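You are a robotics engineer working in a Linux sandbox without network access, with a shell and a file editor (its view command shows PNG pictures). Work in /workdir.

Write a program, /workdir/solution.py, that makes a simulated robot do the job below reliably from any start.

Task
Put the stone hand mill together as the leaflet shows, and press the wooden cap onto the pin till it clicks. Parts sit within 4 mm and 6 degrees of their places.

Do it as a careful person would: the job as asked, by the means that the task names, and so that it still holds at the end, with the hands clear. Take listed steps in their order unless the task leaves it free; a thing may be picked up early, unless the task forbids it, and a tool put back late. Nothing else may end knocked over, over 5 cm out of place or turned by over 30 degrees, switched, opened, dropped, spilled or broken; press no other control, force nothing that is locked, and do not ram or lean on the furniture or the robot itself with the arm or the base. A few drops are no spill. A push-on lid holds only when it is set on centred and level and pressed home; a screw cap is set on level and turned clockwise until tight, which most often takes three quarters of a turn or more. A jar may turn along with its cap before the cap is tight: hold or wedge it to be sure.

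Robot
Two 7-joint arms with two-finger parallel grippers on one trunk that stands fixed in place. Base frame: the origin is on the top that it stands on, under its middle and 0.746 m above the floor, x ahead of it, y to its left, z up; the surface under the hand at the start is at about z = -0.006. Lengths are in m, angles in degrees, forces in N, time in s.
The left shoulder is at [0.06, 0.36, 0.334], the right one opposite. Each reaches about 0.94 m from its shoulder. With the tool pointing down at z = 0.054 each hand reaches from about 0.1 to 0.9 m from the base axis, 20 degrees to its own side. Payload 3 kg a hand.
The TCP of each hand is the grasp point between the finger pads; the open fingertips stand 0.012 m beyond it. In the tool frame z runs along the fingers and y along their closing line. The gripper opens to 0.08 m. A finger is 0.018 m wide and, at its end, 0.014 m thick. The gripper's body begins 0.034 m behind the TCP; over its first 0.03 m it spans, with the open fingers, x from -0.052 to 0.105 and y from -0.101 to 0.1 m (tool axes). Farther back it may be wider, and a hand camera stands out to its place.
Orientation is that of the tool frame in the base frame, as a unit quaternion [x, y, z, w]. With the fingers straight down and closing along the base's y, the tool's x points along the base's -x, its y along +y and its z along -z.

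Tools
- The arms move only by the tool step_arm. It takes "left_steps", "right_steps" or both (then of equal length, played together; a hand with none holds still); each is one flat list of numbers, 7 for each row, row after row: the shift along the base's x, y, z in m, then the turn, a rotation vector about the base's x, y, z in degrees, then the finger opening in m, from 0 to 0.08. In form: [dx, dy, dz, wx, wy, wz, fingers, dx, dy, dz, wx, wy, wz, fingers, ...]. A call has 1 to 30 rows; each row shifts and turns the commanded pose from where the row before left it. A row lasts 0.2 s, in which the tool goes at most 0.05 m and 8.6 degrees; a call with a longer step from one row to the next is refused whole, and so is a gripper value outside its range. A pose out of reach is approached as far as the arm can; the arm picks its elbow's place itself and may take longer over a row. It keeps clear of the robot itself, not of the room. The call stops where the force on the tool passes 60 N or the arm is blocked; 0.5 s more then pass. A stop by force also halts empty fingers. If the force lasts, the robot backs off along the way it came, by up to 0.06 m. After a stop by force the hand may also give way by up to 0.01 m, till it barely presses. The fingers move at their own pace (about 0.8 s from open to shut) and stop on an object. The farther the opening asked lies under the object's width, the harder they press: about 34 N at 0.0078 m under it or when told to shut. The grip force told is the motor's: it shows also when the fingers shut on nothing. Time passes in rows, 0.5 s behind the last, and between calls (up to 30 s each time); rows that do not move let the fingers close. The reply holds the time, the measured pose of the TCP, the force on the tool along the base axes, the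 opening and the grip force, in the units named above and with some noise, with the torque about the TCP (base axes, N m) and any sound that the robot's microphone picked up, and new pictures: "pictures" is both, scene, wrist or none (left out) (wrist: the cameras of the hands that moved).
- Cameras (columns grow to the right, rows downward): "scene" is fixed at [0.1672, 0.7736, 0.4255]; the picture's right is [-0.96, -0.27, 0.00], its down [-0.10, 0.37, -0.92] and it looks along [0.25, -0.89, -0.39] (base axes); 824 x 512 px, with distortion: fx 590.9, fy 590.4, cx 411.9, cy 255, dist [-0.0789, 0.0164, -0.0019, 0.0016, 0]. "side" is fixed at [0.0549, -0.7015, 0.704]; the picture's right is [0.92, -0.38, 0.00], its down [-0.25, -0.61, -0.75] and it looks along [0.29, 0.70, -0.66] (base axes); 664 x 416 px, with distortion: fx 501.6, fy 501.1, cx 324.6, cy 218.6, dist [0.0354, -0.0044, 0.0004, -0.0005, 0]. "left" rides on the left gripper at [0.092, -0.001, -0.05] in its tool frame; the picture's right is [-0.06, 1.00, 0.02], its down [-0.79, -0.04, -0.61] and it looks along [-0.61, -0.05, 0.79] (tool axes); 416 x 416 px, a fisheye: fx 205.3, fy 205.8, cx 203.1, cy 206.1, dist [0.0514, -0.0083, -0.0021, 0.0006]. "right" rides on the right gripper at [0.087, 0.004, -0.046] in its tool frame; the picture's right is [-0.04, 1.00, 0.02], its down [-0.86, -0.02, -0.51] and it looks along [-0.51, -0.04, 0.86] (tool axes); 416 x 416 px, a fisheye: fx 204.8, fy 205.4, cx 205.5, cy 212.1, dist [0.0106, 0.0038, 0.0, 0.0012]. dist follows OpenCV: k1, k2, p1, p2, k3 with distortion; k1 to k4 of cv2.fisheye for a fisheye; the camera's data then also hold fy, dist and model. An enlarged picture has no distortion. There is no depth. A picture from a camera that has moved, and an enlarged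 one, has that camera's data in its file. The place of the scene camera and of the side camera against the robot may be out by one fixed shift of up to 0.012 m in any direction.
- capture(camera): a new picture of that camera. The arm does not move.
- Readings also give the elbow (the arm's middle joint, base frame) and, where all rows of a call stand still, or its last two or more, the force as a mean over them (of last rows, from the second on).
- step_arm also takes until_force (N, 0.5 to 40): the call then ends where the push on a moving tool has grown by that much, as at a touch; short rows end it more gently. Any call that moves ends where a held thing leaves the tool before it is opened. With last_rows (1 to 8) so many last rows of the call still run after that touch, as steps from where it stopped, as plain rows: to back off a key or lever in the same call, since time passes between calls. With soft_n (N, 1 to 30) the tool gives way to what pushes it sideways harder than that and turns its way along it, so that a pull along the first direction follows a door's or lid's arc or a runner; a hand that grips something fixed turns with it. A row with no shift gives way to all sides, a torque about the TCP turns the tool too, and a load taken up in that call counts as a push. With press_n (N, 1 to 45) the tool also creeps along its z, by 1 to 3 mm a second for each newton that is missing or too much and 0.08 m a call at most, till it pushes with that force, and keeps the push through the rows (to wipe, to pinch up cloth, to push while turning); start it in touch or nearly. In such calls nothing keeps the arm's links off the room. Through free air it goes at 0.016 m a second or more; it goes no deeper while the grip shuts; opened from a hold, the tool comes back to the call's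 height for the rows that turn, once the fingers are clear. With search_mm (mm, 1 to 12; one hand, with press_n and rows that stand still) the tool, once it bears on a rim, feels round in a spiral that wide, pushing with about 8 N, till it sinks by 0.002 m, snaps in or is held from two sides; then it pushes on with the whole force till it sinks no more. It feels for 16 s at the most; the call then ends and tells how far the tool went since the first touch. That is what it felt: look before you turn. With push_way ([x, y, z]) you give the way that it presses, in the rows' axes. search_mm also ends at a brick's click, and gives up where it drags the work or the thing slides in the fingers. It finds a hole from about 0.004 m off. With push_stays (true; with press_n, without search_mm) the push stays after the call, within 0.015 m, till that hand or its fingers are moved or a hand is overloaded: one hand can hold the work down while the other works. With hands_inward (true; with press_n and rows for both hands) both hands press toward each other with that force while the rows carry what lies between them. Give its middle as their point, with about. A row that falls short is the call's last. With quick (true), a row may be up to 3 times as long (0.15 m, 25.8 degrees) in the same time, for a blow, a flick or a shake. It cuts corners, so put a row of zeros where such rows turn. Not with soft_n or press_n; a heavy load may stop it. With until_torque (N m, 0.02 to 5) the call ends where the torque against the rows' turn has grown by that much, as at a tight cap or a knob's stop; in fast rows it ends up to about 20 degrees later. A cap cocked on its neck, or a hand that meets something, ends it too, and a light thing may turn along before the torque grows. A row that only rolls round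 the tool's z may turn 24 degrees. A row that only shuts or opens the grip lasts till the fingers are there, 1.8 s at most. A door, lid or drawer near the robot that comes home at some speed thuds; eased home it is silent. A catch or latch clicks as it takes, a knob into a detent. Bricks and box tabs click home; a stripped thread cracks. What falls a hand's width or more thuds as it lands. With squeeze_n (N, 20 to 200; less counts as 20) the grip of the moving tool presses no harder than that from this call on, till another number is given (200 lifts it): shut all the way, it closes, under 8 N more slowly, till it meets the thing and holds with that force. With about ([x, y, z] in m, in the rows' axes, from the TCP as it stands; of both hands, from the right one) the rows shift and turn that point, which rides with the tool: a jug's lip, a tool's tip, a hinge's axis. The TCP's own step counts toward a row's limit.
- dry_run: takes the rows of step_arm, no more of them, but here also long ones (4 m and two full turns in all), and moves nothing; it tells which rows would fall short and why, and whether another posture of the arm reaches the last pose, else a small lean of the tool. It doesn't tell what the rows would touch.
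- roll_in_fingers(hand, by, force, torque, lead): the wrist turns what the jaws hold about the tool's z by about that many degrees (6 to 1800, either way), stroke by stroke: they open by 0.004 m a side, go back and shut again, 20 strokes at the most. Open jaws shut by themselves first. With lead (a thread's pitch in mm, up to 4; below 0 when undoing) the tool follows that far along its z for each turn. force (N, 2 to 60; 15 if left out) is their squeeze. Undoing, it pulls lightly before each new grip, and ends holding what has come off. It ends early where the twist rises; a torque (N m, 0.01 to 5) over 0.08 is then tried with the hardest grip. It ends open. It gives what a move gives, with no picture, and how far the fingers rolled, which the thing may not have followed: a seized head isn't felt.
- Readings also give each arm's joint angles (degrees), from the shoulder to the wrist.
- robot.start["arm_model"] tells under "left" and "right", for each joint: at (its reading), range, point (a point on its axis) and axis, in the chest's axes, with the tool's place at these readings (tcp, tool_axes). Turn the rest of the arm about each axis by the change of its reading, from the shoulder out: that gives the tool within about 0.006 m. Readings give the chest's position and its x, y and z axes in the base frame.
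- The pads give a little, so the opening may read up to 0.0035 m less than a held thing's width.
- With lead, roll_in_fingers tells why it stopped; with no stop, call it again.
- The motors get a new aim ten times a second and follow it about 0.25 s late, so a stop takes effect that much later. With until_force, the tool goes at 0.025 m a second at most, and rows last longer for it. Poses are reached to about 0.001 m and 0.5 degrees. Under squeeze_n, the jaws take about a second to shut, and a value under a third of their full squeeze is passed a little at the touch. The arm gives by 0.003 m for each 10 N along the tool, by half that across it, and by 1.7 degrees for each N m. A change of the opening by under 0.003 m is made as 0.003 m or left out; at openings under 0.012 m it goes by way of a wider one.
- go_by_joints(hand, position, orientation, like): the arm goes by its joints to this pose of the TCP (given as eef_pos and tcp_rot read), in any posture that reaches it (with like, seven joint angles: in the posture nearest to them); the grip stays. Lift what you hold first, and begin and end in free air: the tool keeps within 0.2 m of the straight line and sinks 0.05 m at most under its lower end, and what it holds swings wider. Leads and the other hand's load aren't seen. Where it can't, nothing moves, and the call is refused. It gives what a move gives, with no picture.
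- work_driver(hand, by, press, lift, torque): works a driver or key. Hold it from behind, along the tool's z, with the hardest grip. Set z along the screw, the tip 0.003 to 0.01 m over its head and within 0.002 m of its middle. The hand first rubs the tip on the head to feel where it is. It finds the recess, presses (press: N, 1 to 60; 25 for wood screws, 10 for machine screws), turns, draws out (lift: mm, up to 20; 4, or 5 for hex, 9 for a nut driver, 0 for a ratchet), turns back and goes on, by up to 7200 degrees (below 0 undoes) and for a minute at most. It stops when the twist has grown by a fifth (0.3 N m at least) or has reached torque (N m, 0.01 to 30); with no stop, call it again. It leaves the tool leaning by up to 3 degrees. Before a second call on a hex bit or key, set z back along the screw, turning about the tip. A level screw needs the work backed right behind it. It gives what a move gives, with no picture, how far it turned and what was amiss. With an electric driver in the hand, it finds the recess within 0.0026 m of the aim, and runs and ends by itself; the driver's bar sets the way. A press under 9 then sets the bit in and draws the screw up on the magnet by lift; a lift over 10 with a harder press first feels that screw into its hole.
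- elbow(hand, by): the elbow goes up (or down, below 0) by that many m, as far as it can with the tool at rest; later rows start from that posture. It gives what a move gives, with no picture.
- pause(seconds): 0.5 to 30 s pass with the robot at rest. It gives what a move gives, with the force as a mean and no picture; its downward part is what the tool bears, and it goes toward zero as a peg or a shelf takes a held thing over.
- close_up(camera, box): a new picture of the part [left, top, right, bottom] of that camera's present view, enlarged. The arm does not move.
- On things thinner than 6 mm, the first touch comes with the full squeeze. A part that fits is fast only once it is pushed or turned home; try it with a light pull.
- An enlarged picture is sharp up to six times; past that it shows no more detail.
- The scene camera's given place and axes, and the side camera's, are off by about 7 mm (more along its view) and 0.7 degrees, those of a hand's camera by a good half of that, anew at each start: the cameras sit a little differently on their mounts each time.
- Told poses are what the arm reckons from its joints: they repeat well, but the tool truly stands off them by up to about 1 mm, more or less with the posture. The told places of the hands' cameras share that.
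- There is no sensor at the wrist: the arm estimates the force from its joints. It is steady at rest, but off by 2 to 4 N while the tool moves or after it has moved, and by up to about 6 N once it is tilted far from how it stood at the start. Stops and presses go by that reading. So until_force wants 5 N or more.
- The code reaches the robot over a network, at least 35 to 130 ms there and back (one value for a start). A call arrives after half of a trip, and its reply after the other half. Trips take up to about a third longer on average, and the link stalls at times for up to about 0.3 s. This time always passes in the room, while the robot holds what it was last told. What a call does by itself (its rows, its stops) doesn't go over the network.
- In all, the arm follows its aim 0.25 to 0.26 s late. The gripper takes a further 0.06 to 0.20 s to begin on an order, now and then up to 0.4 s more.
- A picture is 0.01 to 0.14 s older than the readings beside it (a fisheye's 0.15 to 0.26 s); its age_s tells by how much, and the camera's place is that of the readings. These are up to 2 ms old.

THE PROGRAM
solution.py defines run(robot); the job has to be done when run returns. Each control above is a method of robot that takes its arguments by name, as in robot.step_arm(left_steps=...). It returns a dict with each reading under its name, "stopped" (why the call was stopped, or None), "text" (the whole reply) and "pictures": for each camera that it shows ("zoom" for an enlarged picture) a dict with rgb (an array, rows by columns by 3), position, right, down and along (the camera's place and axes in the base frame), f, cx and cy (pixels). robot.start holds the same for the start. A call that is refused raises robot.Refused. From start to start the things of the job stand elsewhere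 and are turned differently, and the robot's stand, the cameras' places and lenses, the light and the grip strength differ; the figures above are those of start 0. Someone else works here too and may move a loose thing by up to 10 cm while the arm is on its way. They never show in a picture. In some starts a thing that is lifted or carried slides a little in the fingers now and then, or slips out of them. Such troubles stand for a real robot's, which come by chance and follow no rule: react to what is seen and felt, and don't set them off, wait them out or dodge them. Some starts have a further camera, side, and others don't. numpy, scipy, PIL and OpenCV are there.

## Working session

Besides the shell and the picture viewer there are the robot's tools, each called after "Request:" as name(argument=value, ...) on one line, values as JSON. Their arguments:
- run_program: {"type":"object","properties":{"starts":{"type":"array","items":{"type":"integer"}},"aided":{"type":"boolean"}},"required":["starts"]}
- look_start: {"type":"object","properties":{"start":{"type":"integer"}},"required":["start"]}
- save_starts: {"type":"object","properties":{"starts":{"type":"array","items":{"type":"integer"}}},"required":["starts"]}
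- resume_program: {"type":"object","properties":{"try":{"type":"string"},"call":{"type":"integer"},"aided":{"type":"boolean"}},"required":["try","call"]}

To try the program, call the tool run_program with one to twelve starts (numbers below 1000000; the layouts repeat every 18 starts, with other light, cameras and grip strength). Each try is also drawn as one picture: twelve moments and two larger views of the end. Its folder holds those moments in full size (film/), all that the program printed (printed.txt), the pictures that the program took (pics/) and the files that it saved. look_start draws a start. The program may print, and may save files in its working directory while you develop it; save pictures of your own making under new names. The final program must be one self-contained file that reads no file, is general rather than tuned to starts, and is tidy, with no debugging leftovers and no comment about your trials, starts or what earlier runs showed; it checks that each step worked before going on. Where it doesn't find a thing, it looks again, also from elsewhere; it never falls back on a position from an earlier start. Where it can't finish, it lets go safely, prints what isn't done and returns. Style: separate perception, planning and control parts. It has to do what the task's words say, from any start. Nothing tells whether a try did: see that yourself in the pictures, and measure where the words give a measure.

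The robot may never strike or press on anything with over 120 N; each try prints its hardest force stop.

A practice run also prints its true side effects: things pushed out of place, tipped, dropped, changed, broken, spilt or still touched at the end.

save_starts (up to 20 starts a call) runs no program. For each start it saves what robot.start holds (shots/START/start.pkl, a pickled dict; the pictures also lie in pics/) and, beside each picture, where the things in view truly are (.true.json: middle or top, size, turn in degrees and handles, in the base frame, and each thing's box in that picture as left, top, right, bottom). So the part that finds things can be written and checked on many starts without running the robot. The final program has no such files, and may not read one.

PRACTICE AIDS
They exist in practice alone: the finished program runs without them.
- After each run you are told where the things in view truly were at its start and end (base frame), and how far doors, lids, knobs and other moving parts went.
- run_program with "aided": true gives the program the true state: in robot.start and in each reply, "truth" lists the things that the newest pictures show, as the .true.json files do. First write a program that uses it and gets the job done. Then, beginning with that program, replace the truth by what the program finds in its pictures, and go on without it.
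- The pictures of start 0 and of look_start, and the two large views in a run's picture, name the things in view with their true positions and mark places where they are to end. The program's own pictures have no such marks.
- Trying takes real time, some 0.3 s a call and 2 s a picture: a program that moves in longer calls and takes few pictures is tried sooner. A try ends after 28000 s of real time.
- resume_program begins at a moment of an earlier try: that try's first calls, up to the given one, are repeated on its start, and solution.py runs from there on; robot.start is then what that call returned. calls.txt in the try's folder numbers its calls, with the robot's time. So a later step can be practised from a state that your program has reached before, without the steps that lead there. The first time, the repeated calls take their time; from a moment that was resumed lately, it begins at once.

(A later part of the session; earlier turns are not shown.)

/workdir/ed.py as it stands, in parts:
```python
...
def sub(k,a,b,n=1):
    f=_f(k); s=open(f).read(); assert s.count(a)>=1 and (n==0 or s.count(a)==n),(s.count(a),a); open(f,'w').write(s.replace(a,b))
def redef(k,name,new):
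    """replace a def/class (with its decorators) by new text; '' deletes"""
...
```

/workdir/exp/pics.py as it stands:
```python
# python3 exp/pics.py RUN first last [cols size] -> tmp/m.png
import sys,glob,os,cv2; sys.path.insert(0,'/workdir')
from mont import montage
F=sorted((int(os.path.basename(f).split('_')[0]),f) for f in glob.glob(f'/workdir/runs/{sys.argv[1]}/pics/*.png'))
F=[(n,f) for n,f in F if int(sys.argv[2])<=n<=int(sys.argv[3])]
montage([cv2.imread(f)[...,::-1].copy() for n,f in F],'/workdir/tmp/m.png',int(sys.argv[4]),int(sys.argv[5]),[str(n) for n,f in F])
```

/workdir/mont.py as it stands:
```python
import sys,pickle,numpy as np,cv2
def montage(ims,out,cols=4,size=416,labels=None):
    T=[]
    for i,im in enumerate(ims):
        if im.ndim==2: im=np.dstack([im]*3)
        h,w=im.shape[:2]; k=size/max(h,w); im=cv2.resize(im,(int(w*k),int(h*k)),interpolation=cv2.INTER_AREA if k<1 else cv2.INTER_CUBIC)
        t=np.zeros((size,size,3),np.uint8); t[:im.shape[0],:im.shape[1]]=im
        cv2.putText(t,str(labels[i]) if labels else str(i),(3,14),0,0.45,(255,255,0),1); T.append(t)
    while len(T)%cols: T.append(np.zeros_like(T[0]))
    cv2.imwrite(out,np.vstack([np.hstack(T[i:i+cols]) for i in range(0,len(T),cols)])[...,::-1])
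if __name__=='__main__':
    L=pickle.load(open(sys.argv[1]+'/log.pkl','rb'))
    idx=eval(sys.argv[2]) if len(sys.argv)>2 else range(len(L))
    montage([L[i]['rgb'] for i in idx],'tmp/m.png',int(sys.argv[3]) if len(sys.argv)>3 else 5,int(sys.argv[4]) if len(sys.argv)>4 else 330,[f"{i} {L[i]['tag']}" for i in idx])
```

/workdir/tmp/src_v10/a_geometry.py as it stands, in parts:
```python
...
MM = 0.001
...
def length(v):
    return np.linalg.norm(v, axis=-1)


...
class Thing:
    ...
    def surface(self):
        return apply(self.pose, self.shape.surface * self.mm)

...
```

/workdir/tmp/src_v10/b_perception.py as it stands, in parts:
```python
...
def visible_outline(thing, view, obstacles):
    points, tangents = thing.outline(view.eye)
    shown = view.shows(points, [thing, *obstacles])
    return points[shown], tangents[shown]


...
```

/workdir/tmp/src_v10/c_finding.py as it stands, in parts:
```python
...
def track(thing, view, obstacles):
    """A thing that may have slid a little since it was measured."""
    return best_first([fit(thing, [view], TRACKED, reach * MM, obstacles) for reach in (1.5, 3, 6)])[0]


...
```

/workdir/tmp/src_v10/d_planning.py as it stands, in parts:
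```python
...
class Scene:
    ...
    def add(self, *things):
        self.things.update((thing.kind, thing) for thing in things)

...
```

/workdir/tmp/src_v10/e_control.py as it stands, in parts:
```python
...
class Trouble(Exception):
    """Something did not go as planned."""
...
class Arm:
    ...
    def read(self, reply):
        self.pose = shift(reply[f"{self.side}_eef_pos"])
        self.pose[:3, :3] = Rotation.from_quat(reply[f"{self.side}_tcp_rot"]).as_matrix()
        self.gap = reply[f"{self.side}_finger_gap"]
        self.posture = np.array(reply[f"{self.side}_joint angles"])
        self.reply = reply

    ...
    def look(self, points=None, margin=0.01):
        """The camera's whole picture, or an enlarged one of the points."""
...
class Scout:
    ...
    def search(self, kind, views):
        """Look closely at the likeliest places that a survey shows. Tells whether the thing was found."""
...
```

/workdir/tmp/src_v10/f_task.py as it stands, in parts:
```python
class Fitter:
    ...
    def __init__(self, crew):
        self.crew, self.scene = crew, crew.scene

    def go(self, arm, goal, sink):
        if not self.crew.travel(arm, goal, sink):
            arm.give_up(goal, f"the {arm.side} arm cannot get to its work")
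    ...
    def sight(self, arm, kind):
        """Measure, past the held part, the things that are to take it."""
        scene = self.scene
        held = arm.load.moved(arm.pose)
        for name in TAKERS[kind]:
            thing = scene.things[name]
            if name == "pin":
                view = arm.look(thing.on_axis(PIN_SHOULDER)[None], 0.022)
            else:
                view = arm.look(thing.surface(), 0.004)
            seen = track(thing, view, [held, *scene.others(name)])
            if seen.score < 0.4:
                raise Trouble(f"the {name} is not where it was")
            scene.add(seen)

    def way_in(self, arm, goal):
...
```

Request:
run_program(starts=[132,133,134,135,136,137,138,139,140,141,142,143])

```text
start 132: the program ran to its end; ended at 1092 s after 630 calls; force stops 0; side effects: none; picture: runs/050_start132/film.png
truly, at the start (base frame, m): stone mill base middle [0.351, -0.027, 0.019], turned -92.0 degrees; steel pivot pin middle [0.375, -0.245, 0.032], turned -72.0 degrees; upper millstone middle [0.303, 0.245, 0.016], turned 127.0 degrees; wooden bridge middle [0.238, -0.388, 0.002], turned 95.0 degrees; wooden mill handle middle [0.436, -0.235, 0.035], turned -9.0 degrees; wooden pin cap middle [0.217, -0.264, 0.003], turned -156.0 degrees; hand mill leaflet middle [0.611, 0.007, 0.125], turned -85.0 degrees; beech socket board middle [0.337, -0.29, 0.004], turned -85.0 degrees; square beech board middle [0.28, 0.18, -0.003], turned -82.0 degrees
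truly, at the end (base frame, m): stone mill base middle [0.351, -0.026, 0.019], turned -92.0 degrees; steel pivot pin middle [0.351, -0.027, 0.055], turned -94.0 degrees; upper millstone middle [0.35, -0.026, 0.055], turned 47.0 degrees; wooden bridge middle [0.351, -0.026, 0.068], turned -133.0 degrees; wooden mill handle middle [0.317, 0.006, 0.091], turned 50.0 degrees; wooden pin cap middle [0.351, -0.027, 0.088], turned 161.0 degrees
Trouble: the bridge is no longer where it was.
The mill is assembled.

start 133: the program ran to its end; ended at 1162 s after 732 calls; force stops 0; side effects: none; picture: runs/050_start133/film.png
truly, at the start (base frame, m): stone mill base middle [0.263, 0.066, 0.019], turned -112.0 degrees; steel pivot pin middle [0.278, -0.128, 0.033], turned 31.0 degrees; upper millstone middle [0.273, 0.354, 0.015], turned -180.0 degrees; wooden bridge middle [0.346, -0.099, 0.001], turned 98.0 degrees; wooden mill handle middle [0.237, -0.306, 0.036], turned 32.0 degrees; wooden pin cap middle [0.176, -0.109, 0.011], turned 7.0 degrees; hand mill leaflet middle [0.551, -0.003, 0.123], turned -96.0 degrees; square beech board middle [0.29, 0.33, -0.005], turned -99.0 degrees; beech socket board middle [0.235, -0.174, 0.003], turned -87.0 degrees
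truly, at the end (base frame, m): stone mill base middle [0.264, 0.066, 0.019], turned -112.0 degrees; steel pivot pin middle [0.264, 0.066, 0.057], turned 15.0 degrees; upper millstone middle [0.264, 0.065, 0.057], turned -143.0 degrees; wooden bridge middle [0.264, 0.065, 0.071], turned -143.0 degrees; wooden mill handle middle [0.294, 0.026, 0.096], turned -77.0 degrees; wooden pin cap middle [0.264, 0.066, 0.092], turned 21.0 degrees
Trouble: the pin did not sit well in the fingers.
Trouble: the pin did not sit well in the fingers.
Trouble: the pin slipped out of the fingers.
The mill is assembled.

start 134: the program ran to its end; ended at 1594 s after 955 calls; force stops 0; side effects: none; picture: runs/050_start134/film.png
truly, at the start (base frame, m): stone mill base middle [0.355, -0.033, 0.023], turned -94.0 degrees; steel pivot pin middle [0.404, -0.229, 0.038], turned 27.0 degrees; upper millstone middle [0.3, 0.205, 0.018], turned 104.0 degrees; wooden bridge middle [0.326, -0.417, 0.001], turned 170.0 degrees; wooden mill handle middle [0.278, -0.252, 0.052], turned 58.0 degrees; wooden pin cap middle [0.235, -0.361, 0.004], turned 167.0 degrees; hand mill leaflet middle [0.616, 0.004, 0.124], turned -84.0 degrees; beech socket board middle [0.362, -0.283, 0.005], turned -83.0 degrees; square beech board middle [0.275, 0.187, -0.003], turned -86.0 degrees
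truly, at the end (base frame, m): stone mill base middle [0.355, -0.033, 0.023], turned -94.0 degrees; steel pivot pin middle [0.354, -0.033, 0.063], turned 42.0 degrees; upper millstone middle [0.354, -0.034, 0.064], turned 58.0 degrees; wooden bridge middle [0.354, -0.033, 0.079], turned -121.0 degrees; wooden mill handle middle [0.278, -0.252, 0.052], turned 58.0 degrees; wooden pin cap middle [0.176, -0.295, 0.004], turned 166.0 degrees
Trouble: the stone is no longer where it was.
Trouble: the stone is no longer where it was.
Trouble: the stone is no longer where it was.
Trouble: the stone is no longer where it was.
Trouble: the stone is no longer where it was.
Trouble: the stone is no longer where it was.
Trouble: the stone is no longer where it was.
Trouble: the stone is no longer where it was.
Trouble: the stone is no longer where it was.
Trouble: the stone is no longer where it was.
Trouble: the stone is no longer where it was.
Trouble: the stone is no longer where it was.
Trouble: the stone is no longer where it was.
Trouble: the cap is no longer where it was.
Trouble: there is no way to take hold of the cap.
Trouble: there is no way to take hold of the cap.
Not done: the cap is not home.
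Not done: the handle is not home.

start 135: the program ran to its end; ended at 717 s after 449 calls; force stops 0; side effects: none; picture: runs/050_start135/film.png
truly, at the start (base frame, m): stone mill base middle [0.318, -0.003, 0.024], turned -79.0 degrees; steel pivot pin middle [0.367, -0.19, 0.039], turned 170.0 degrees; upper millstone middle [0.304, 0.253, 0.019], turned 149.0 degrees; wooden bridge middle [0.252, -0.366, 0.003], turned -167.0 degrees; wooden mill handle middle [0.393, -0.211, 0.053], turned -43.0 degrees; wooden pin cap middle [0.363, -0.377, 0.005], turned -162.0 degrees; hand mill leaflet middle [0.6, -0.007, 0.126], turned -91.0 degrees; beech socket board middle [0.315, -0.234, 0.006], turned -94.0 degrees; square beech board middle [0.282, 0.261, -0.002], turned -111.0 degrees
truly, at the end (base frame, m): stone mill base middle [0.319, -0.003, 0.024], turned -79.0 degrees; steel pivot pin middle [0.319, -0.003, 0.065], turned 158.0 degrees; upper millstone middle [0.318, -0.003, 0.065], turned 61.0 degrees; wooden bridge middle [0.319, -0.003, 0.08], turned 62.0 degrees; wooden mill handle middle [0.271, 0.023, 0.107], turned -12.0 degrees; wooden pin cap middle [0.319, -0.003, 0.102], turned -109.0 degrees
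The mill is assembled.

start 136: the program ran to its end; ended at 1169 s after 572 calls; force stops 0; side effects: none; picture: runs/050_start136/film.png
truly, at the start (base frame, m): stone mill base middle [0.312, -0.088, 0.026], turned -93.0 degrees; steel pivot pin middle [0.363, -0.265, 0.04], turned 126.0 degrees; upper millstone middle [0.358, 0.152, 0.021], turned -26.0 degrees; wooden bridge middle [0.316, -0.463, 0.006], turned -32.0 degrees; wooden mill handle middle [0.176, -0.26, 0.009], turned 78.0 degrees; wooden pin cap middle [0.387, -0.323, 0.018], turned -103.0 degrees; hand mill leaflet middle [0.603, -0.1, 0.129], turned -100.0 degrees; beech socket board middle [0.313, -0.307, 0.009], turned -95.0 degrees; square beech board middle [0.322, 0.14, 0.001], turned -96.0 degrees
truly, at the end (base frame, m): stone mill base middle [0.312, -0.088, 0.026], turned -93.0 degrees; steel pivot pin middle [0.572, -0.33, 0.004], turned -154.0 degrees; upper millstone middle [0.358, 0.152, 0.021], turned -26.0 degrees; wooden bridge middle [0.316, -0.463, 0.006], turned -32.0 degrees; wooden mill handle middle [0.176, -0.26, 0.009], turned 78.0 degrees; wooden pin cap middle [0.387, -0.323, 0.018], turned -103.0 degrees
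Trouble: the pin slipped out of the fingers.
Trouble: there is no way to take hold of the pin.
Trouble: there is no way to take hold of the pin.
Trouble: there is no way to take hold of the pin.
Trouble: there is no way to take hold of the pin.
Trouble: there is no way to take hold of the pin.
Trouble: there is no way to take hold of the pin.
Trouble: there is no way to take hold of the pin.
Trouble: there is no way to take hold of the pin.
Trouble: there is no way to take hold of the pin.
Trouble: there is no way to take hold of the pin.
Trouble: there is no way to take hold of the pin.
Trouble: there is no way to take hold of the pin.
Trouble: there is no way to take hold of the pin.
Trouble: there is no way to take hold of the pin.
Trouble: there is no way to take hold of the pin.
Not done: the pin is not home.
Not done: the stone is not home.
Not done: the bridge is not home.
Not done: the cap is not home.
Not done: the handle is not home.

start 137: the program ran to its end; ended at 817 s after 500 calls; force stops 0; side effects: none; picture: runs/050_start137/film.png
truly, at the start (base frame, m): stone mill base middle [0.294, 0.009, 0.023], turned -90.0 degrees; steel pivot pin middle [0.416, -0.241, 0.037], turned -62.0 degrees; upper millstone middle [0.301, 0.272, 0.019], turned -49.0 degrees; wooden bridge middle [0.421, -0.406, 0.009], turned -91.0 degrees; wooden mill handle middle [0.356, -0.317, 0.051], turned 125.0 degrees; wooden pin cap middle [0.199, -0.291, 0.005], turned 81.0 degrees; hand mill leaflet middle [0.604, -0.012, 0.126], turned -90.0 degrees; beech socket board middle [0.356, -0.268, 0.006], turned -111.0 degrees; square beech board middle [0.296, 0.273, -0.002], turned -74.0 degrees
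truly, at the end (base frame, m): stone mill base middle [0.294, 0.009, 0.023], turned -90.0 degrees; steel pivot pin middle [0.294, 0.01, 0.062], turned -8.0 degrees; upper millstone middle [0.293, 0.011, 0.062], turned -136.0 degrees; wooden bridge middle [0.294, 0.01, 0.077], turned -136.0 degrees; wooden mill handle middle [0.33, -0.026, 0.102], turned 157.0 degrees; wooden pin cap middle [0.294, 0.01, 0.099], turned 79.0 degrees
Trouble: the bridge is no longer where it was.
The mill is assembled.

start 138: the program ran to its end; ended at 952 s after 596 calls; force stops 0; side effects: none; picture: runs/050_start138/film.png
truly, at the start (base frame, m): stone mill base middle [0.32, 0.05, 0.023], turned -94.0 degrees; steel pivot pin middle [0.375, -0.118, 0.037], turned -109.0 degrees; upper millstone middle [0.337, 0.292, 0.02], turned -42.0 degrees; wooden bridge middle [0.476, -0.179, 0.004], turned 90.0 degrees; wooden mill handle middle [0.266, -0.311, 0.006], turned 30.0 degrees; wooden pin cap middle [0.436, -0.287, 0.006], turned 65.0 degrees; hand mill leaflet middle [0.584, 0.145, 0.128], turned -79.0 degrees; square beech board middle [0.305, 0.302, 0.0], turned -103.0 degrees; beech socket board middle [0.336, -0.166, 0.007], turned -84.0 degrees
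truly, at the end (base frame, m): stone mill base middle [0.32, 0.05, 0.023], turned -94.0 degrees; steel pivot pin middle [0.319, 0.05, 0.06], turned -104.0 degrees; upper millstone middle [0.319, 0.05, 0.06], turned -116.0 degrees; wooden bridge middle [0.319, 0.05, 0.074], turned 65.0 degrees; wooden mill handle middle [0.363, 0.029, 0.098], turned -167.0 degrees; wooden pin cap middle [0.319, 0.05, 0.094], turned 113.0 degrees
Trouble: the handle did not sit well in the fingers.
The mill is assembled.

start 139: the program ran to its end; ended at 1308 s after 732 calls; force stops 0; side effects: none; picture: runs/050_start139/film.png
truly, at the start (base frame, m): stone mill base middle [0.264, 0.031, 0.02], turned -107.0 degrees; steel pivot pin middle [0.308, -0.198, 0.033], turned 146.0 degrees; upper millstone middle [0.344, 0.256, 0.016], turned -105.0 degrees; wooden bridge middle [0.39, -0.181, 0.002], turned 61.0 degrees; wooden mill handle middle [0.352, -0.286, 0.036], turned -1.0 degrees; wooden pin cap middle [0.131, -0.239, 0.003], turned 106.0 degrees; hand mill leaflet middle [0.573, 0.026, 0.125], turned -96.0 degrees; beech socket board middle [0.257, -0.232, 0.004], turned -101.0 degrees; square beech board middle [0.313, 0.255, -0.003], turned -95.0 degrees
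truly, at the end (base frame, m): stone mill base middle [0.265, 0.031, 0.02], turned -106.0 degrees; steel pivot pin middle [0.264, 0.031, 0.056], turned 138.0 degrees; upper millstone middle [0.263, 0.031, 0.057], turned -119.0 degrees; wooden bridge middle [0.264, 0.031, 0.07], turned -119.0 degrees; wooden mill handle middle [0.305, 0.007, 0.094], turned -5.0 degrees; wooden pin cap middle [0.264, 0.031, 0.09], turned 1.0 degrees
Trouble: the bridge is no longer where it was.
Trouble: the bridge is no longer where it was.
Trouble: there is no way to take hold of the bridge.
The mill is assembled.

start 140: the program ran to its end; ended at 693 s after 435 calls; force stops 0; side effects: none; picture: runs/050_start140/film.png
truly, at the start (base frame, m): stone mill base middle [0.284, 0.018, 0.02], turned -97.0 degrees; steel pivot pin middle [0.301, -0.179, 0.034], turned -122.0 degrees; upper millstone middle [0.253, 0.27, 0.016], turned -62.0 degrees; wooden bridge middle [0.164, -0.209, 0.006], turned 34.0 degrees; wooden mill handle middle [0.42, -0.173, 0.037], turned -137.0 degrees; wooden pin cap middle [0.34, -0.21, 0.013], turned -100.0 degrees; hand mill leaflet middle [0.564, 0.022, 0.125], turned -89.0 degrees; beech socket board middle [0.287, -0.221, 0.004], turned -85.0 degrees; square beech board middle [0.284, 0.234, -0.003], turned -75.0 degrees
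truly, at the end (base frame, m): stone mill base middle [0.284, 0.019, 0.02], turned -97.0 degrees; steel pivot pin middle [0.284, 0.019, 0.057], turned -131.0 degrees; upper millstone middle [0.284, 0.018, 0.058], turned -133.0 degrees; wooden bridge middle [0.284, 0.019, 0.071], turned 46.0 degrees; wooden mill handle middle [0.32, -0.015, 0.096], turned -124.0 degrees; wooden pin cap middle [0.284, 0.019, 0.093], turned -47.0 degrees
The mill is assembled.

start 141: the program ran to its end; ended at 709 s after 439 calls; force stops 0; side effects: none; picture: runs/050_start141/film.png
truly, at the start (base frame, m): stone mill base middle [0.318, 0.037, 0.019], turned -92.0 degrees; steel pivot pin middle [0.336, -0.158, 0.032], turned -104.0 degrees; upper millstone middle [0.305, 0.274, 0.016], turned 29.0 degrees; wooden bridge middle [0.22, -0.158, 0.01], turned -71.0 degrees; wooden mill handle middle [0.247, -0.316, 0.035], turned -165.0 degrees; wooden pin cap middle [0.295, -0.125, 0.012], turned -145.0 degrees; hand mill leaflet middle [0.585, -0.014, 0.125], turned -84.0 degrees; beech socket board middle [0.308, -0.184, 0.004], turned -74.0 degrees; square beech board middle [0.329, 0.248, -0.003], turned -82.0 degrees
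truly, at the end (base frame, m): stone mill base middle [0.317, 0.037, 0.019], turned -92.0 degrees; steel pivot pin middle [0.318, 0.037, 0.055], turned -94.0 degrees; upper millstone middle [0.318, 0.036, 0.055], turned 44.0 degrees; wooden bridge middle [0.318, 0.037, 0.068], turned -136.0 degrees; wooden mill handle middle [0.285, 0.069, 0.091], turned 94.0 degrees; wooden pin cap middle [0.317, 0.037, 0.088], turned -148.0 degrees
The mill is assembled.

start 142: the program ran to its end; ended at 652 s after 424 calls; force stops 0; side effects: none; picture: runs/050_start142/film.png
truly, at the start (base frame, m): stone mill base middle [0.324, 0.065, 0.023], turned -85.0 degrees; steel pivot pin middle [0.368, -0.123, 0.037], turned 159.0 degrees; upper millstone middle [0.315, 0.29, 0.019], turned 138.0 degrees; wooden bridge middle [0.235, -0.188, 0.011], turned 127.0 degrees; wooden mill handle middle [0.333, -0.296, 0.05], turned -118.0 degrees; wooden pin cap middle [0.409, -0.083, 0.005], turned -179.0 degrees; hand mill leaflet middle [0.586, 0.076, 0.127], turned -87.0 degrees; square beech board middle [0.302, 0.268, -0.001], turned -80.0 degrees; beech socket board middle [0.362, -0.209, 0.006], turned -48.0 degrees
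truly, at the end (base frame, m): stone mill base middle [0.324, 0.065, 0.023], turned -85.0 degrees; steel pivot pin middle [0.323, 0.065, 0.061], turned -156.0 degrees; upper millstone middle [0.323, 0.065, 0.061], turned 72.0 degrees; wooden bridge middle [0.323, 0.065, 0.075], turned 71.0 degrees; wooden mill handle middle [0.276, 0.08, 0.1], turned -101.0 degrees; wooden pin cap middle [0.323, 0.065, 0.096], turned -173.0 degrees
The mill is assembled.

start 143: the program ran to its end; ended at 1237 s after 762 calls; force stops 0; side effects: none; picture: runs/050_start143/film.png
truly, at the start (base frame, m): stone mill base middle [0.28, -0.225, 0.024], turned -115.0 degrees; steel pivot pin middle [0.309, -0.447, 0.037], turned -67.0 degrees; upper millstone middle [0.265, -0.006, 0.02], turned -155.0 degrees; wooden bridge middle [0.131, -0.567, 0.004], turned 137.0 degrees; wooden mill handle middle [0.374, -0.412, 0.041], turned -32.0 degrees; wooden pin cap middle [0.271, -0.552, 0.016], turned -45.0 degrees; hand mill leaflet middle [0.558, -0.29, 0.127], turned -90.0 degrees; square beech board middle [0.285, -0.004, 0.0], turned -97.0 degrees; beech socket board middle [0.268, -0.496, 0.007], turned -86.0 degrees
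truly, at the end (base frame, m): stone mill base middle [0.28, -0.225, 0.024], turned -115.0 degrees; steel pivot pin middle [0.28, -0.225, 0.061], turned -63.0 degrees; upper millstone middle [0.279, -0.225, 0.062], turned 90.0 degrees; wooden bridge middle [0.28, -0.225, 0.076], turned -90.0 degrees; wooden mill handle middle [0.229, -0.226, 0.101], turned 12.0 degrees; wooden pin cap middle [0.28, -0.225, 0.098], turned 29.0 degrees
Trouble: the pin slipped out of the fingers.
Trouble: the pin slipped out of the fingers.
The mill is assembled.
```

```bash
cd /workdir && ls runs/050_start134/pics | grep png | sort -n | sed -n '48,100p' | tr '\n' ' '; python3 exp/pics.py 050_start134 236 330 6 250
```

```text
192_zoom.png 197_zoom.png 203_zoom.png 208_zoom.png 211_zoom.png 222_zoom.png 224_zoom.png 227_zoom.png 229_zoom.png 232_zoom.png 234_zoom.png 240_zoom.png 244_zoom.png 253_zoom.png 256_zoom.png 259_zoom.png 263_zoom.png 265_zoom.png 268_zoom.png 270_zoom.png 274_zoom.png 276_zoom.png 284_zoom.png 288_zoom.png 297_zoom.png 300_zoom.png 303_zoom.png 308_zoom.png 310_zoom.png 313_zoom.png 315_zoom.png 318_zoom.png 320_zoom.png 328_zoom.png 332_zoom.png 341_zoom.png 344_zoom.png 347_zoom.png 351_zoom.png 353_zoom.png 356_zoom.png 358_zoom.png 362_zoom.png 364_zoom.png 371_zoom.png 375_zoom.png 384_zoom.png 387_zoom.png 390_zoom.png 394_zoom.png 396_zoom.png 400_zoom.png 402_zoom.png 
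```

View /workdir/tmp/m.png

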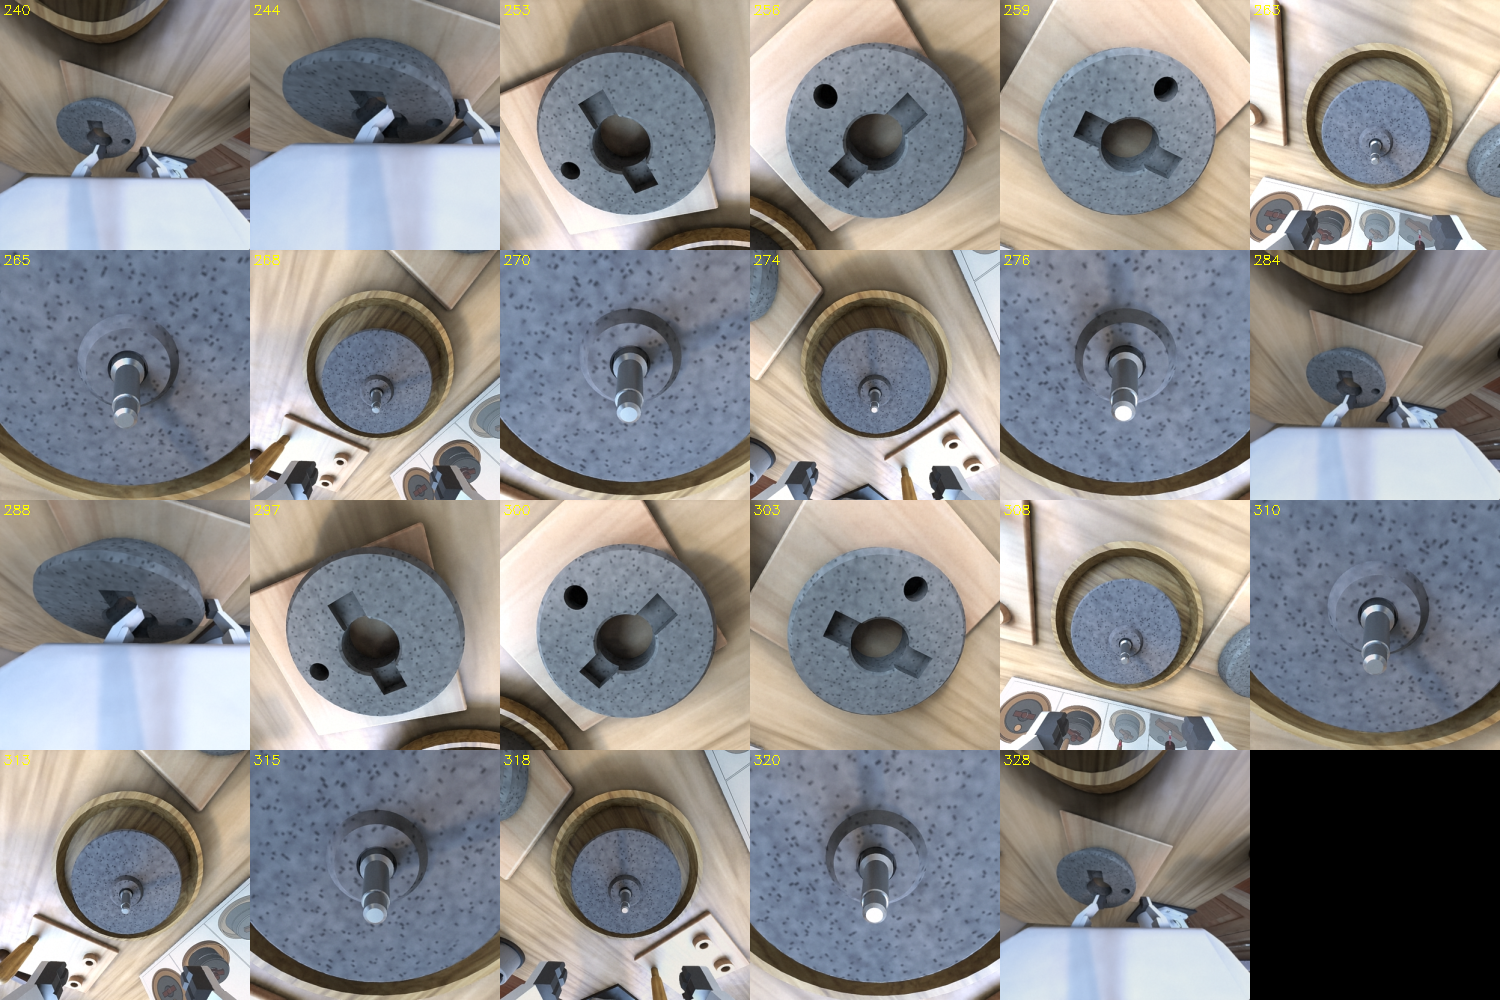

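```bash
cd /workdir && python3 - <<'EOF'
exec(open('ed.py').read())
sub('f','''        self.crew, self.scene = crew, crew.scene

    def go(self''','''        self.crew, self.scene = crew, crew.scene
        self.alarms = []

    def go(self''')
redef('f','confirm','''    def recheck(self, thing, view, obstacles, tolerance=np.inf):
        """The thing as one picture shows it. An alarm that a close look has proved false is not raised again."""
        seen = track(thing, view, obstacles)
        if seen.score > 0.4 and length(seen.middle - thing.middle) < tolerance:
            return seen
        if any(length(thing.middle - place) < 1.5 * MM for place in self.alarms):
            return thing
        self.alarms.append(thing.middle)
        raise Trouble(f"the {thing.kind} seems to have moved")

    def confirm(self, arm, thing, tolerance):
        """Check that the part still lies in its place, as far as it can be seen from where the hand is."""
        view, others = arm.look(thing.surface(), 0.012), self.scene.others(thing.kind)
        if len(visible_outline(thing, view, others)[0]) < 30:
            return thing
        return self.recheck(thing, view, others, tolerance)
''')
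sub('f','''            seen = track(thing, view, [held, *scene.others(name)])
            if seen.score < 0.4:
                raise Trouble(f"the {name} is not where it was")
            scene.add(seen)
''','''            scene.add(self.recheck(thing, view, [held, *scene.others(name)]))
''')
EOF
./build.sh; sed -n 1,45p src/f_task.py | tail -22; cat exp/sim.py | head -40; cat exp/par.sh
```

```text
2226 lines
        raise Trouble(f"there is no way to take hold of the {thing.kind}")

    def recheck(self, thing, view, obstacles, tolerance=np.inf):
        """The thing as one picture shows it. An alarm that a close look has proved false is not raised again."""
        seen = track(thing, view, obstacles)
        if seen.score > 0.4 and length(seen.middle - thing.middle) < tolerance:
            return seen
        if any(length(thing.middle - place) < 1.5 * MM for place in self.alarms):
            return thing
        self.alarms.append(thing.middle)
        raise Trouble(f"the {thing.kind} seems to have moved")

    def confirm(self, arm, thing, tolerance):
        """Check that the part still lies in its place, as far as it can be seen from where the hand is."""
        view, others = arm.look(thing.surface(), 0.012), self.scene.others(thing.kind)
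        if len(visible_outline(thing, view, others)[0]) < 30:
            return thing
        return self.recheck(thing, view, others, tolerance)

    def grasp(self, arm, thing, grip):
        hold, settling = inverse(thing.pose) @ grip.tool, inverse(thing.pose) @ grip.held.pose
        tips = apply(grip.tool, finger_points(round(grip.opening, 3)))[:, 2].min()
exec(open('exp/off.py').read())
model,chest,_=pickle.load(open('runs/019_start11/q.pkl','rb'))
S0=pickle.load(open('shots/0/start.pkl','rb'))
def mklimbs():
    L={}
    for s in ('right','left'):
        cam=HandCamera(S0['pictures'][s],shift(S0[s+'_eef_pos'])@FINGERS_DOWN)
        L[s]=Limb(np.add(chest,model[s]['point'][0]),model[s],cam)
    return L
limbs=mklimbs()
def at_mid(kind,R,s,c): t=Thing(kind,R,s); return t.moved(shift(np.array(c)-t.middle))
def mkscene(n):
    T={k.split()[-1] if 'board' not in k else k.split()[0]:v for k,v in {**truth((n+18)%36),**truth(n)}.items()}
    b=T['base']; s=b['size'][0]/0.21; sc=Scene([l.shoulder for l in limbs.values()],b['centre'][1]); sc.table=tz=b['foot_top_z'][0]; sc.scale=s
    foot=lambda v:np.array([*v['centre'][:2],tz]); yaw=lambda v,d=0:turn((v['yaw']+d)*Z)
    sc.add(Thing('base',shift(foot(b)),s),Thing('leaflet',shift(foot(T['leaflet']))@yaw(T['leaflet'],90)@shift(-0.0965*X)))
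    if 'beech' in T: sc.add(Thing('rack',shift(foot(T['beech']))@yaw(T['beech']),s))
    if 'square' in T: sc.add(Thing('board',shift(foot(T['square']))@yaw(T['square']),T['square']['size'][0]/0.18))
    for k,name in (('stone','millstone'),('pin','pin'),('cap','cap'),('handle','handle'),('bridge','bridge')):
        v=T[name]; t=v['tilt']; opts=[yaw(v)]
        if t>3: opts=[yaw(v)@turn(sg*t*(X if k=='bridge' and t>16 else Y)) for sg in (1,-1)]
        c=[at_mid(k,R,s,v['centre']) for R in opts]
        c=min(c,key=lambda x:-min(o.distance(x.surface()).min() for o in sc.others()))
        c=c.moved(shift(max(tz-c.surface()[:,2].min(),0)*Z)); sc.add(c)
    return sc
def descend(limb,q,tool,h):
    """min-norm IK down from h above tool"""
    for z in np.linspace(h,0,6): q=limb.settle(shift(z*Z)@tool,q,False)
    return q
def swivel(limb,q):
    q=q*limb.signs; return np.degrees(np.arcsin((turn(q[0]*Z)@turn(q[1]*Y)@turn(q[2]*Z))[2,1]))
def play(sc,verbose=True):
    out=[]; ok=True
    for kind in SEATS:
        [x.barred.clear() for x in limbs.values()]; txt=kind[:3]; t0=time.time()
        for step in range(9):
            thing=sc.things[kind]; p=next_move(sc,limbs,thing)
            if p is None: txt+=' NONE'; ok=False; break
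            l=limbs[p.side]; q=l.settle(shift([0.44,np.clip(l.shoulder[1],sc.midline-0.42,sc.midline+0.42),0.58])@FINGERS_DOWN,np.array([0,-28,0,110,0,98,0.]),True)
            end=p.end; f=finger_points(round(p.grip.opening,3))
#!/bin/bash
# par.sh script listA listB
export OMP_NUM_THREADS=1 OPENBLAS_NUM_THREADS=1; cd /workdir
(timeout ${T:-570} python3 $1 "$2" > tmp/o1.txt 2>&1 &  timeout ${T:-570} python3 $1 "$3" > tmp/o2.txt 2>&1; wait); cat tmp/o1.txt tmp/o2.txt
```

```bash
cd /workdir && cat > tmp/moves.py <<'EOF'
import glob,re,numpy as np
num=r'\[\s*(-?[\d.]+)\s+(-?[\d.]+)\s+(-?[\d.]+)\s*\]'
for f in sorted(glob.glob('runs/0[34]*/trace.txt')):
    L=open(f).read().split('\n')
    for i,l in enumerate(L):
        m=re.search(r'!! the (\w+) is no longer',l)
        if not m: continue
        k=m.group(1); g=[x for x in L[:i] if '> grasp' in x or '> pick' in x]
        n=[x for x in L[i:] if ('> grasp' in x or '> pick' in x) and k+'(' in x]
        if not g or not n: continue
        a,b=(np.array(re.search(num,x.split(k+'(')[1]).groups(),float) for x in (g[-1],n[0]))
        print(f[5:17],k,a.round(),b.round(),int(np.linalg.norm(b-a)),end=' | ')
EOF
python3 tmp/moves.py
```

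```text
030_start54/ cap [ 423. -251.    5.] [ 459. -322.    5.] 79 | 030_start62/ stone [310. 208.  19.] [310. 208.  19.] 0 | 030_start62/ stone [310. 208.  19.] [310. 208.  19.] 0 | 030_start62/ stone [334. 219.  19.] [334. 219.  19.] 0 | 030_start62/ stone [344. 221.  19.] [344. 222.  19.] 0 | 034_start80/ bridge [ 326. -417.    2.] [ 266. -447.    2.] 66 | 034_start82/ cap [ 388. -323.   18.] [ 323. -283.   17.] 76 | 035_start5/t cap [361. -26.  22.] [361. -25.  22.] 0 | 035_start5/t cap [361. -25.  22.] [361. -26.  22.] 0 | 035_start5/t cap [361. -26.  22.] [361. -26.  22.] 0 | 036_start13/ bridge [ 378. -174.    4.] [ 373. -172.    1.] 6 | 036_start2/t cap [ 181. -174.    4.] [ 138. -108.    4.] 78 | 037_start102 bridge [ 475. -179.    4.] [ 471. -258.    4.] 79 | 037_start104 cap [ 340. -210.   14.] [ 269. -223.   13.] 71 | 037_start78/ pin [ 189. -134.   -0.] [208. -58.  -0.] 78 | 037_start81/ cap [ 364. -377.    5.] [ 284. -404.    6.] 83 | 038_start114 cap [ 216. -265.    3.] [ 147. -261.    3.] 69 | 038_start118 bridge [ 316. -463.    6.] [ 254. -484.    5.] 65 | 040_start102 bridge [ 458. -217.    4.] [ 533. -268.    5.] 91 | 040_start106 cap [409. -83.   5.] [436. -37.   5.] 53 | 040_start107 bridge [241. -24.  46.] [240. -24.  46.] 0 | 045_start111 bridge [ 239. -355.   14.] [ 222. -411.    8.] 58 | 045_start113 bridge [330. 318.  18.] [271. 275.  18.] 72 | 045_start115 bridge [ 349. -100.    0.] [ 372. -136.   -0.] 42 | 045_start119 bridge [ 509. -421.    4.] [ 450. -421.    4.] 59 | 049_start113 bridge [291. 274.  18.] [228. 272.  18.] 62 | 049_start5/t bridge [ 406. -352.    8.] [ 407. -444.    8.] 91 | 
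```

```bash
cd /workdir && ls && wc -l src/*.py && cat build.sh && cat exp/chain.py && cat exp/sim.py
```

```text
build.sh
ed.py
exp
mont.py
pics
runs
shots
solution.py
src
start0
tmp
tools_truth.py
   431 src/a_geometry.py
   331 src/b_perception.py
   110 src/c_finding.py
   685 src/d_planning.py
   362 src/e_control.py
   301 src/f_task.py
  2220 total
#!/bin/bash
# build.sh            -> final solution.py
# build.sh dev [x.py] -> with logging hook (and an experiment's run())
cd /workdir
python3 - "$@" <<'PY'
import sys,glob
parts=[open(f).read().strip('\n') for f in sorted(glob.glob('src/*.py'))]
s='\n\n\n'.join(parts)+'\n'
if len(sys.argv)>1:
    for f in sys.argv[2:]: s+=open(f).read()
    s+=open('exp/hook.py').read()
open('solution.py','w').write(s)
compile(s,'solution.py','exec')
print(s.count('\n'),'lines')
PY
_n=__name__; __name__='x'
exec(open('exp/drop.py').read())
def chain(sc,kind):
    [x.barred.clear() for x in limbs.values()]; txt=''
    for step in range(7):
        thing=sc.things[kind]; p=next_move(sc,limbs,thing)
        if p is None: return False,txt+' NONE'
        txt+=f" {'DRAG' if p.grip.opening==0 else ''}{p.side[0]}{p.cost:.0f}({angle_between(axis(p.grip.tool),-Z):.0f}>{angle_between(axis(p.end),-Z):.0f})"; sc.add(p.goal)
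        if p.final: return True,txt
    return False,txt
if _n=='__main__':
  for kind,seeds in eval(sys.argv[1]):
    bad=[]; t0=time.time(); lens=[]
    for seed in seeds:
        for n in range(18):
            sc,t=dropped(n,kind,seed); im=plot(sc,t); t1=time.time(); ok,txt=chain(sc,kind); lens.append(len(txt.split()))
            if not ok: bad.append((f'{n}/{seed}',im))
            if not ok or 'DRAG' in txt or lens[-1]>2+(kind=="bridge")+(t.tilt>150): print(' ',kind,n,seed,txt,round(time.time()-t1),flush=True)
    print(kind,len(bad),'of',len(lens),np.bincount(lens),round(time.time()-t0),flush=True)
    if bad: montage([b[1] for b in bad[:28]],f'tmp/drop_{kind}.png',7,220,[b[0] for b in bad[:28]])
exec(open('exp/off.py').read())
model,chest,_=pickle.load(open('runs/019_start11/q.pkl','rb'))
S0=pickle.load(open('shots/0/start.pkl','rb'))
def mklimbs():
    L={}
    for s in ('right','left'):
        cam=HandCamera(S0['pictures'][s],shift(S0[s+'_eef_pos'])@FINGERS_DOWN)
        L[s]=Limb(np.add(chest,model[s]['point'][0]),model[s],cam)
    return L
limbs=mklimbs()
def at_mid(kind,R,s,c): t=Thing(kind,R,s); return t.moved(shift(np.array(c)-t.middle))
def mkscene(n):
    T={k.split()[-1] if 'board' not in k else k.split()[0]:v for k,v in {**truth((n+18)%36),**truth(n)}.items()}
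    b=T['base']; s=b['size'][0]/0.21; sc=Scene([l.shoulder for l in limbs.values()],b['centre'][1]); sc.table=tz=b['foot_top_z'][0]; sc.scale=s
    foot=lambda v:np.array([*v['centre'][:2],tz]); yaw=lambda v,d=0:turn((v['yaw']+d)*Z)
    sc.add(Thing('base',shift(foot(b)),s),Thing('leaflet',shift(foot(T['leaflet']))@yaw(T['leaflet'],90)@shift(-0.0965*X)))
    if 'beech' in T: sc.add(Thing('rack',shift(foot(T['beech']))@yaw(T['beech']),s))
    if 'square' in T: sc.add(Thing('board',shift(foot(T['square']))@yaw(T['square']),T['square']['size'][0]/0.18))
    for k,name in (('stone','millstone'),('pin','pin'),('cap','cap'),('handle','handle'),('bridge','bridge')):
        v=T[name]; t=v['tilt']; opts=[yaw(v)]
        if t>3: opts=[yaw(v)@turn(sg*t*(X if k=='bridge' and t>16 else Y)) for sg in (1,-1)]
        c=[at_mid(k,R,s,v['centre']) for R in opts]
        c=min(c,key=lambda x:-min(o.distance(x.surface()).min() for o in sc.others()))
        c=c.moved(shift(max(tz-c.surface()[:,2].min(),0)*Z)); sc.add(c)
    return sc
def descend(limb,q,tool,h):
    """min-norm IK down from h above tool"""
    for z in np.linspace(h,0,6): q=limb.settle(shift(z*Z)@tool,q,False)
    return q
def swivel(limb,q):
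    q=q*limb.signs; return np.degrees(np.arcsin((turn(q[0]*Z)@turn(q[1]*Y)@turn(q[2]*Z))[2,1]))
def play(sc,verbose=True):
    out=[]; ok=True
    for kind in SEATS:
        [x.barred.clear() for x in limbs.values()]; txt=kind[:3]; t0=time.time()
        for step in range(9):
            thing=sc.things[kind]; p=next_move(sc,limbs,thing)
            if p is None: txt+=' NONE'; ok=False; break
            l=limbs[p.side]; q=l.settle(shift([0.44,np.clip(l.shoulder[1],sc.midline-0.42,sc.midline+0.42),0.58])@FINGERS_DOWN,np.array([0,-28,0,110,0,98,0.]),True)
            end=p.end; f=finger_points(round(p.grip.opening,3))
            a=crossing(sc,l,q,p.grip.tool,f)
            if a is None: l.barred.append(p.grip.tool); txt+=' x1'; continue
            q=descend(l,a[-1],p.grip.tool,l.tool(a[-1])[2,3]-p.grip.tool[2,3]); del sc.things[kind]
            b=crossing(sc,l,q,end,np.concatenate([f,to_local(p.grip.tool,thing.surface())])); sc.add(thing)
            if b is None: l.barred.append(end); txt+=' x2'; continue
            q2=descend(l,b[-1],end,l.tool(b[-1])[2,3]-end[2,3])
            txt+=f" {p.side[0]}{p.cost:.0f}"
            la,lb=angle_between(axis(p.grip.tool),-Z),angle_between(axis(end),-Z)
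            if la+lb>1: txt+=f"({la:.0f}>{lb:.0f})"
            for x in (q,q2):
                if abs(swivel(l,x))>10 or abs(x[4])>100 or x[3]>170 or not -200<x[6]<110 or x[5]<-28: txt+=f"[sw{swivel(l,x):.0f} q{x[2]:.0f},{x[3]:.0f},{x[4]:.0f},{x[5]:.0f},{x[6]:.0f}]"
            sc.add(p.goal)
            if p.final: break
        if p and p.final: sc.add(p.goal.moved(shift(-STROKES[kind].short*thing.mm*Z)))
        else: sc.add(thing.at(sc.seat(kind))); ok=False
        out.append(txt+(f" {time.time()-t0:.0f}s" if time.time()-t0>4 else ''))
    return ok,' | '.join(out)
if __name__=='__main__' and len(sys.argv)>1:
    for n in eval(sys.argv[1]): print(n,play(mkscene(n))[1],flush=True)
```

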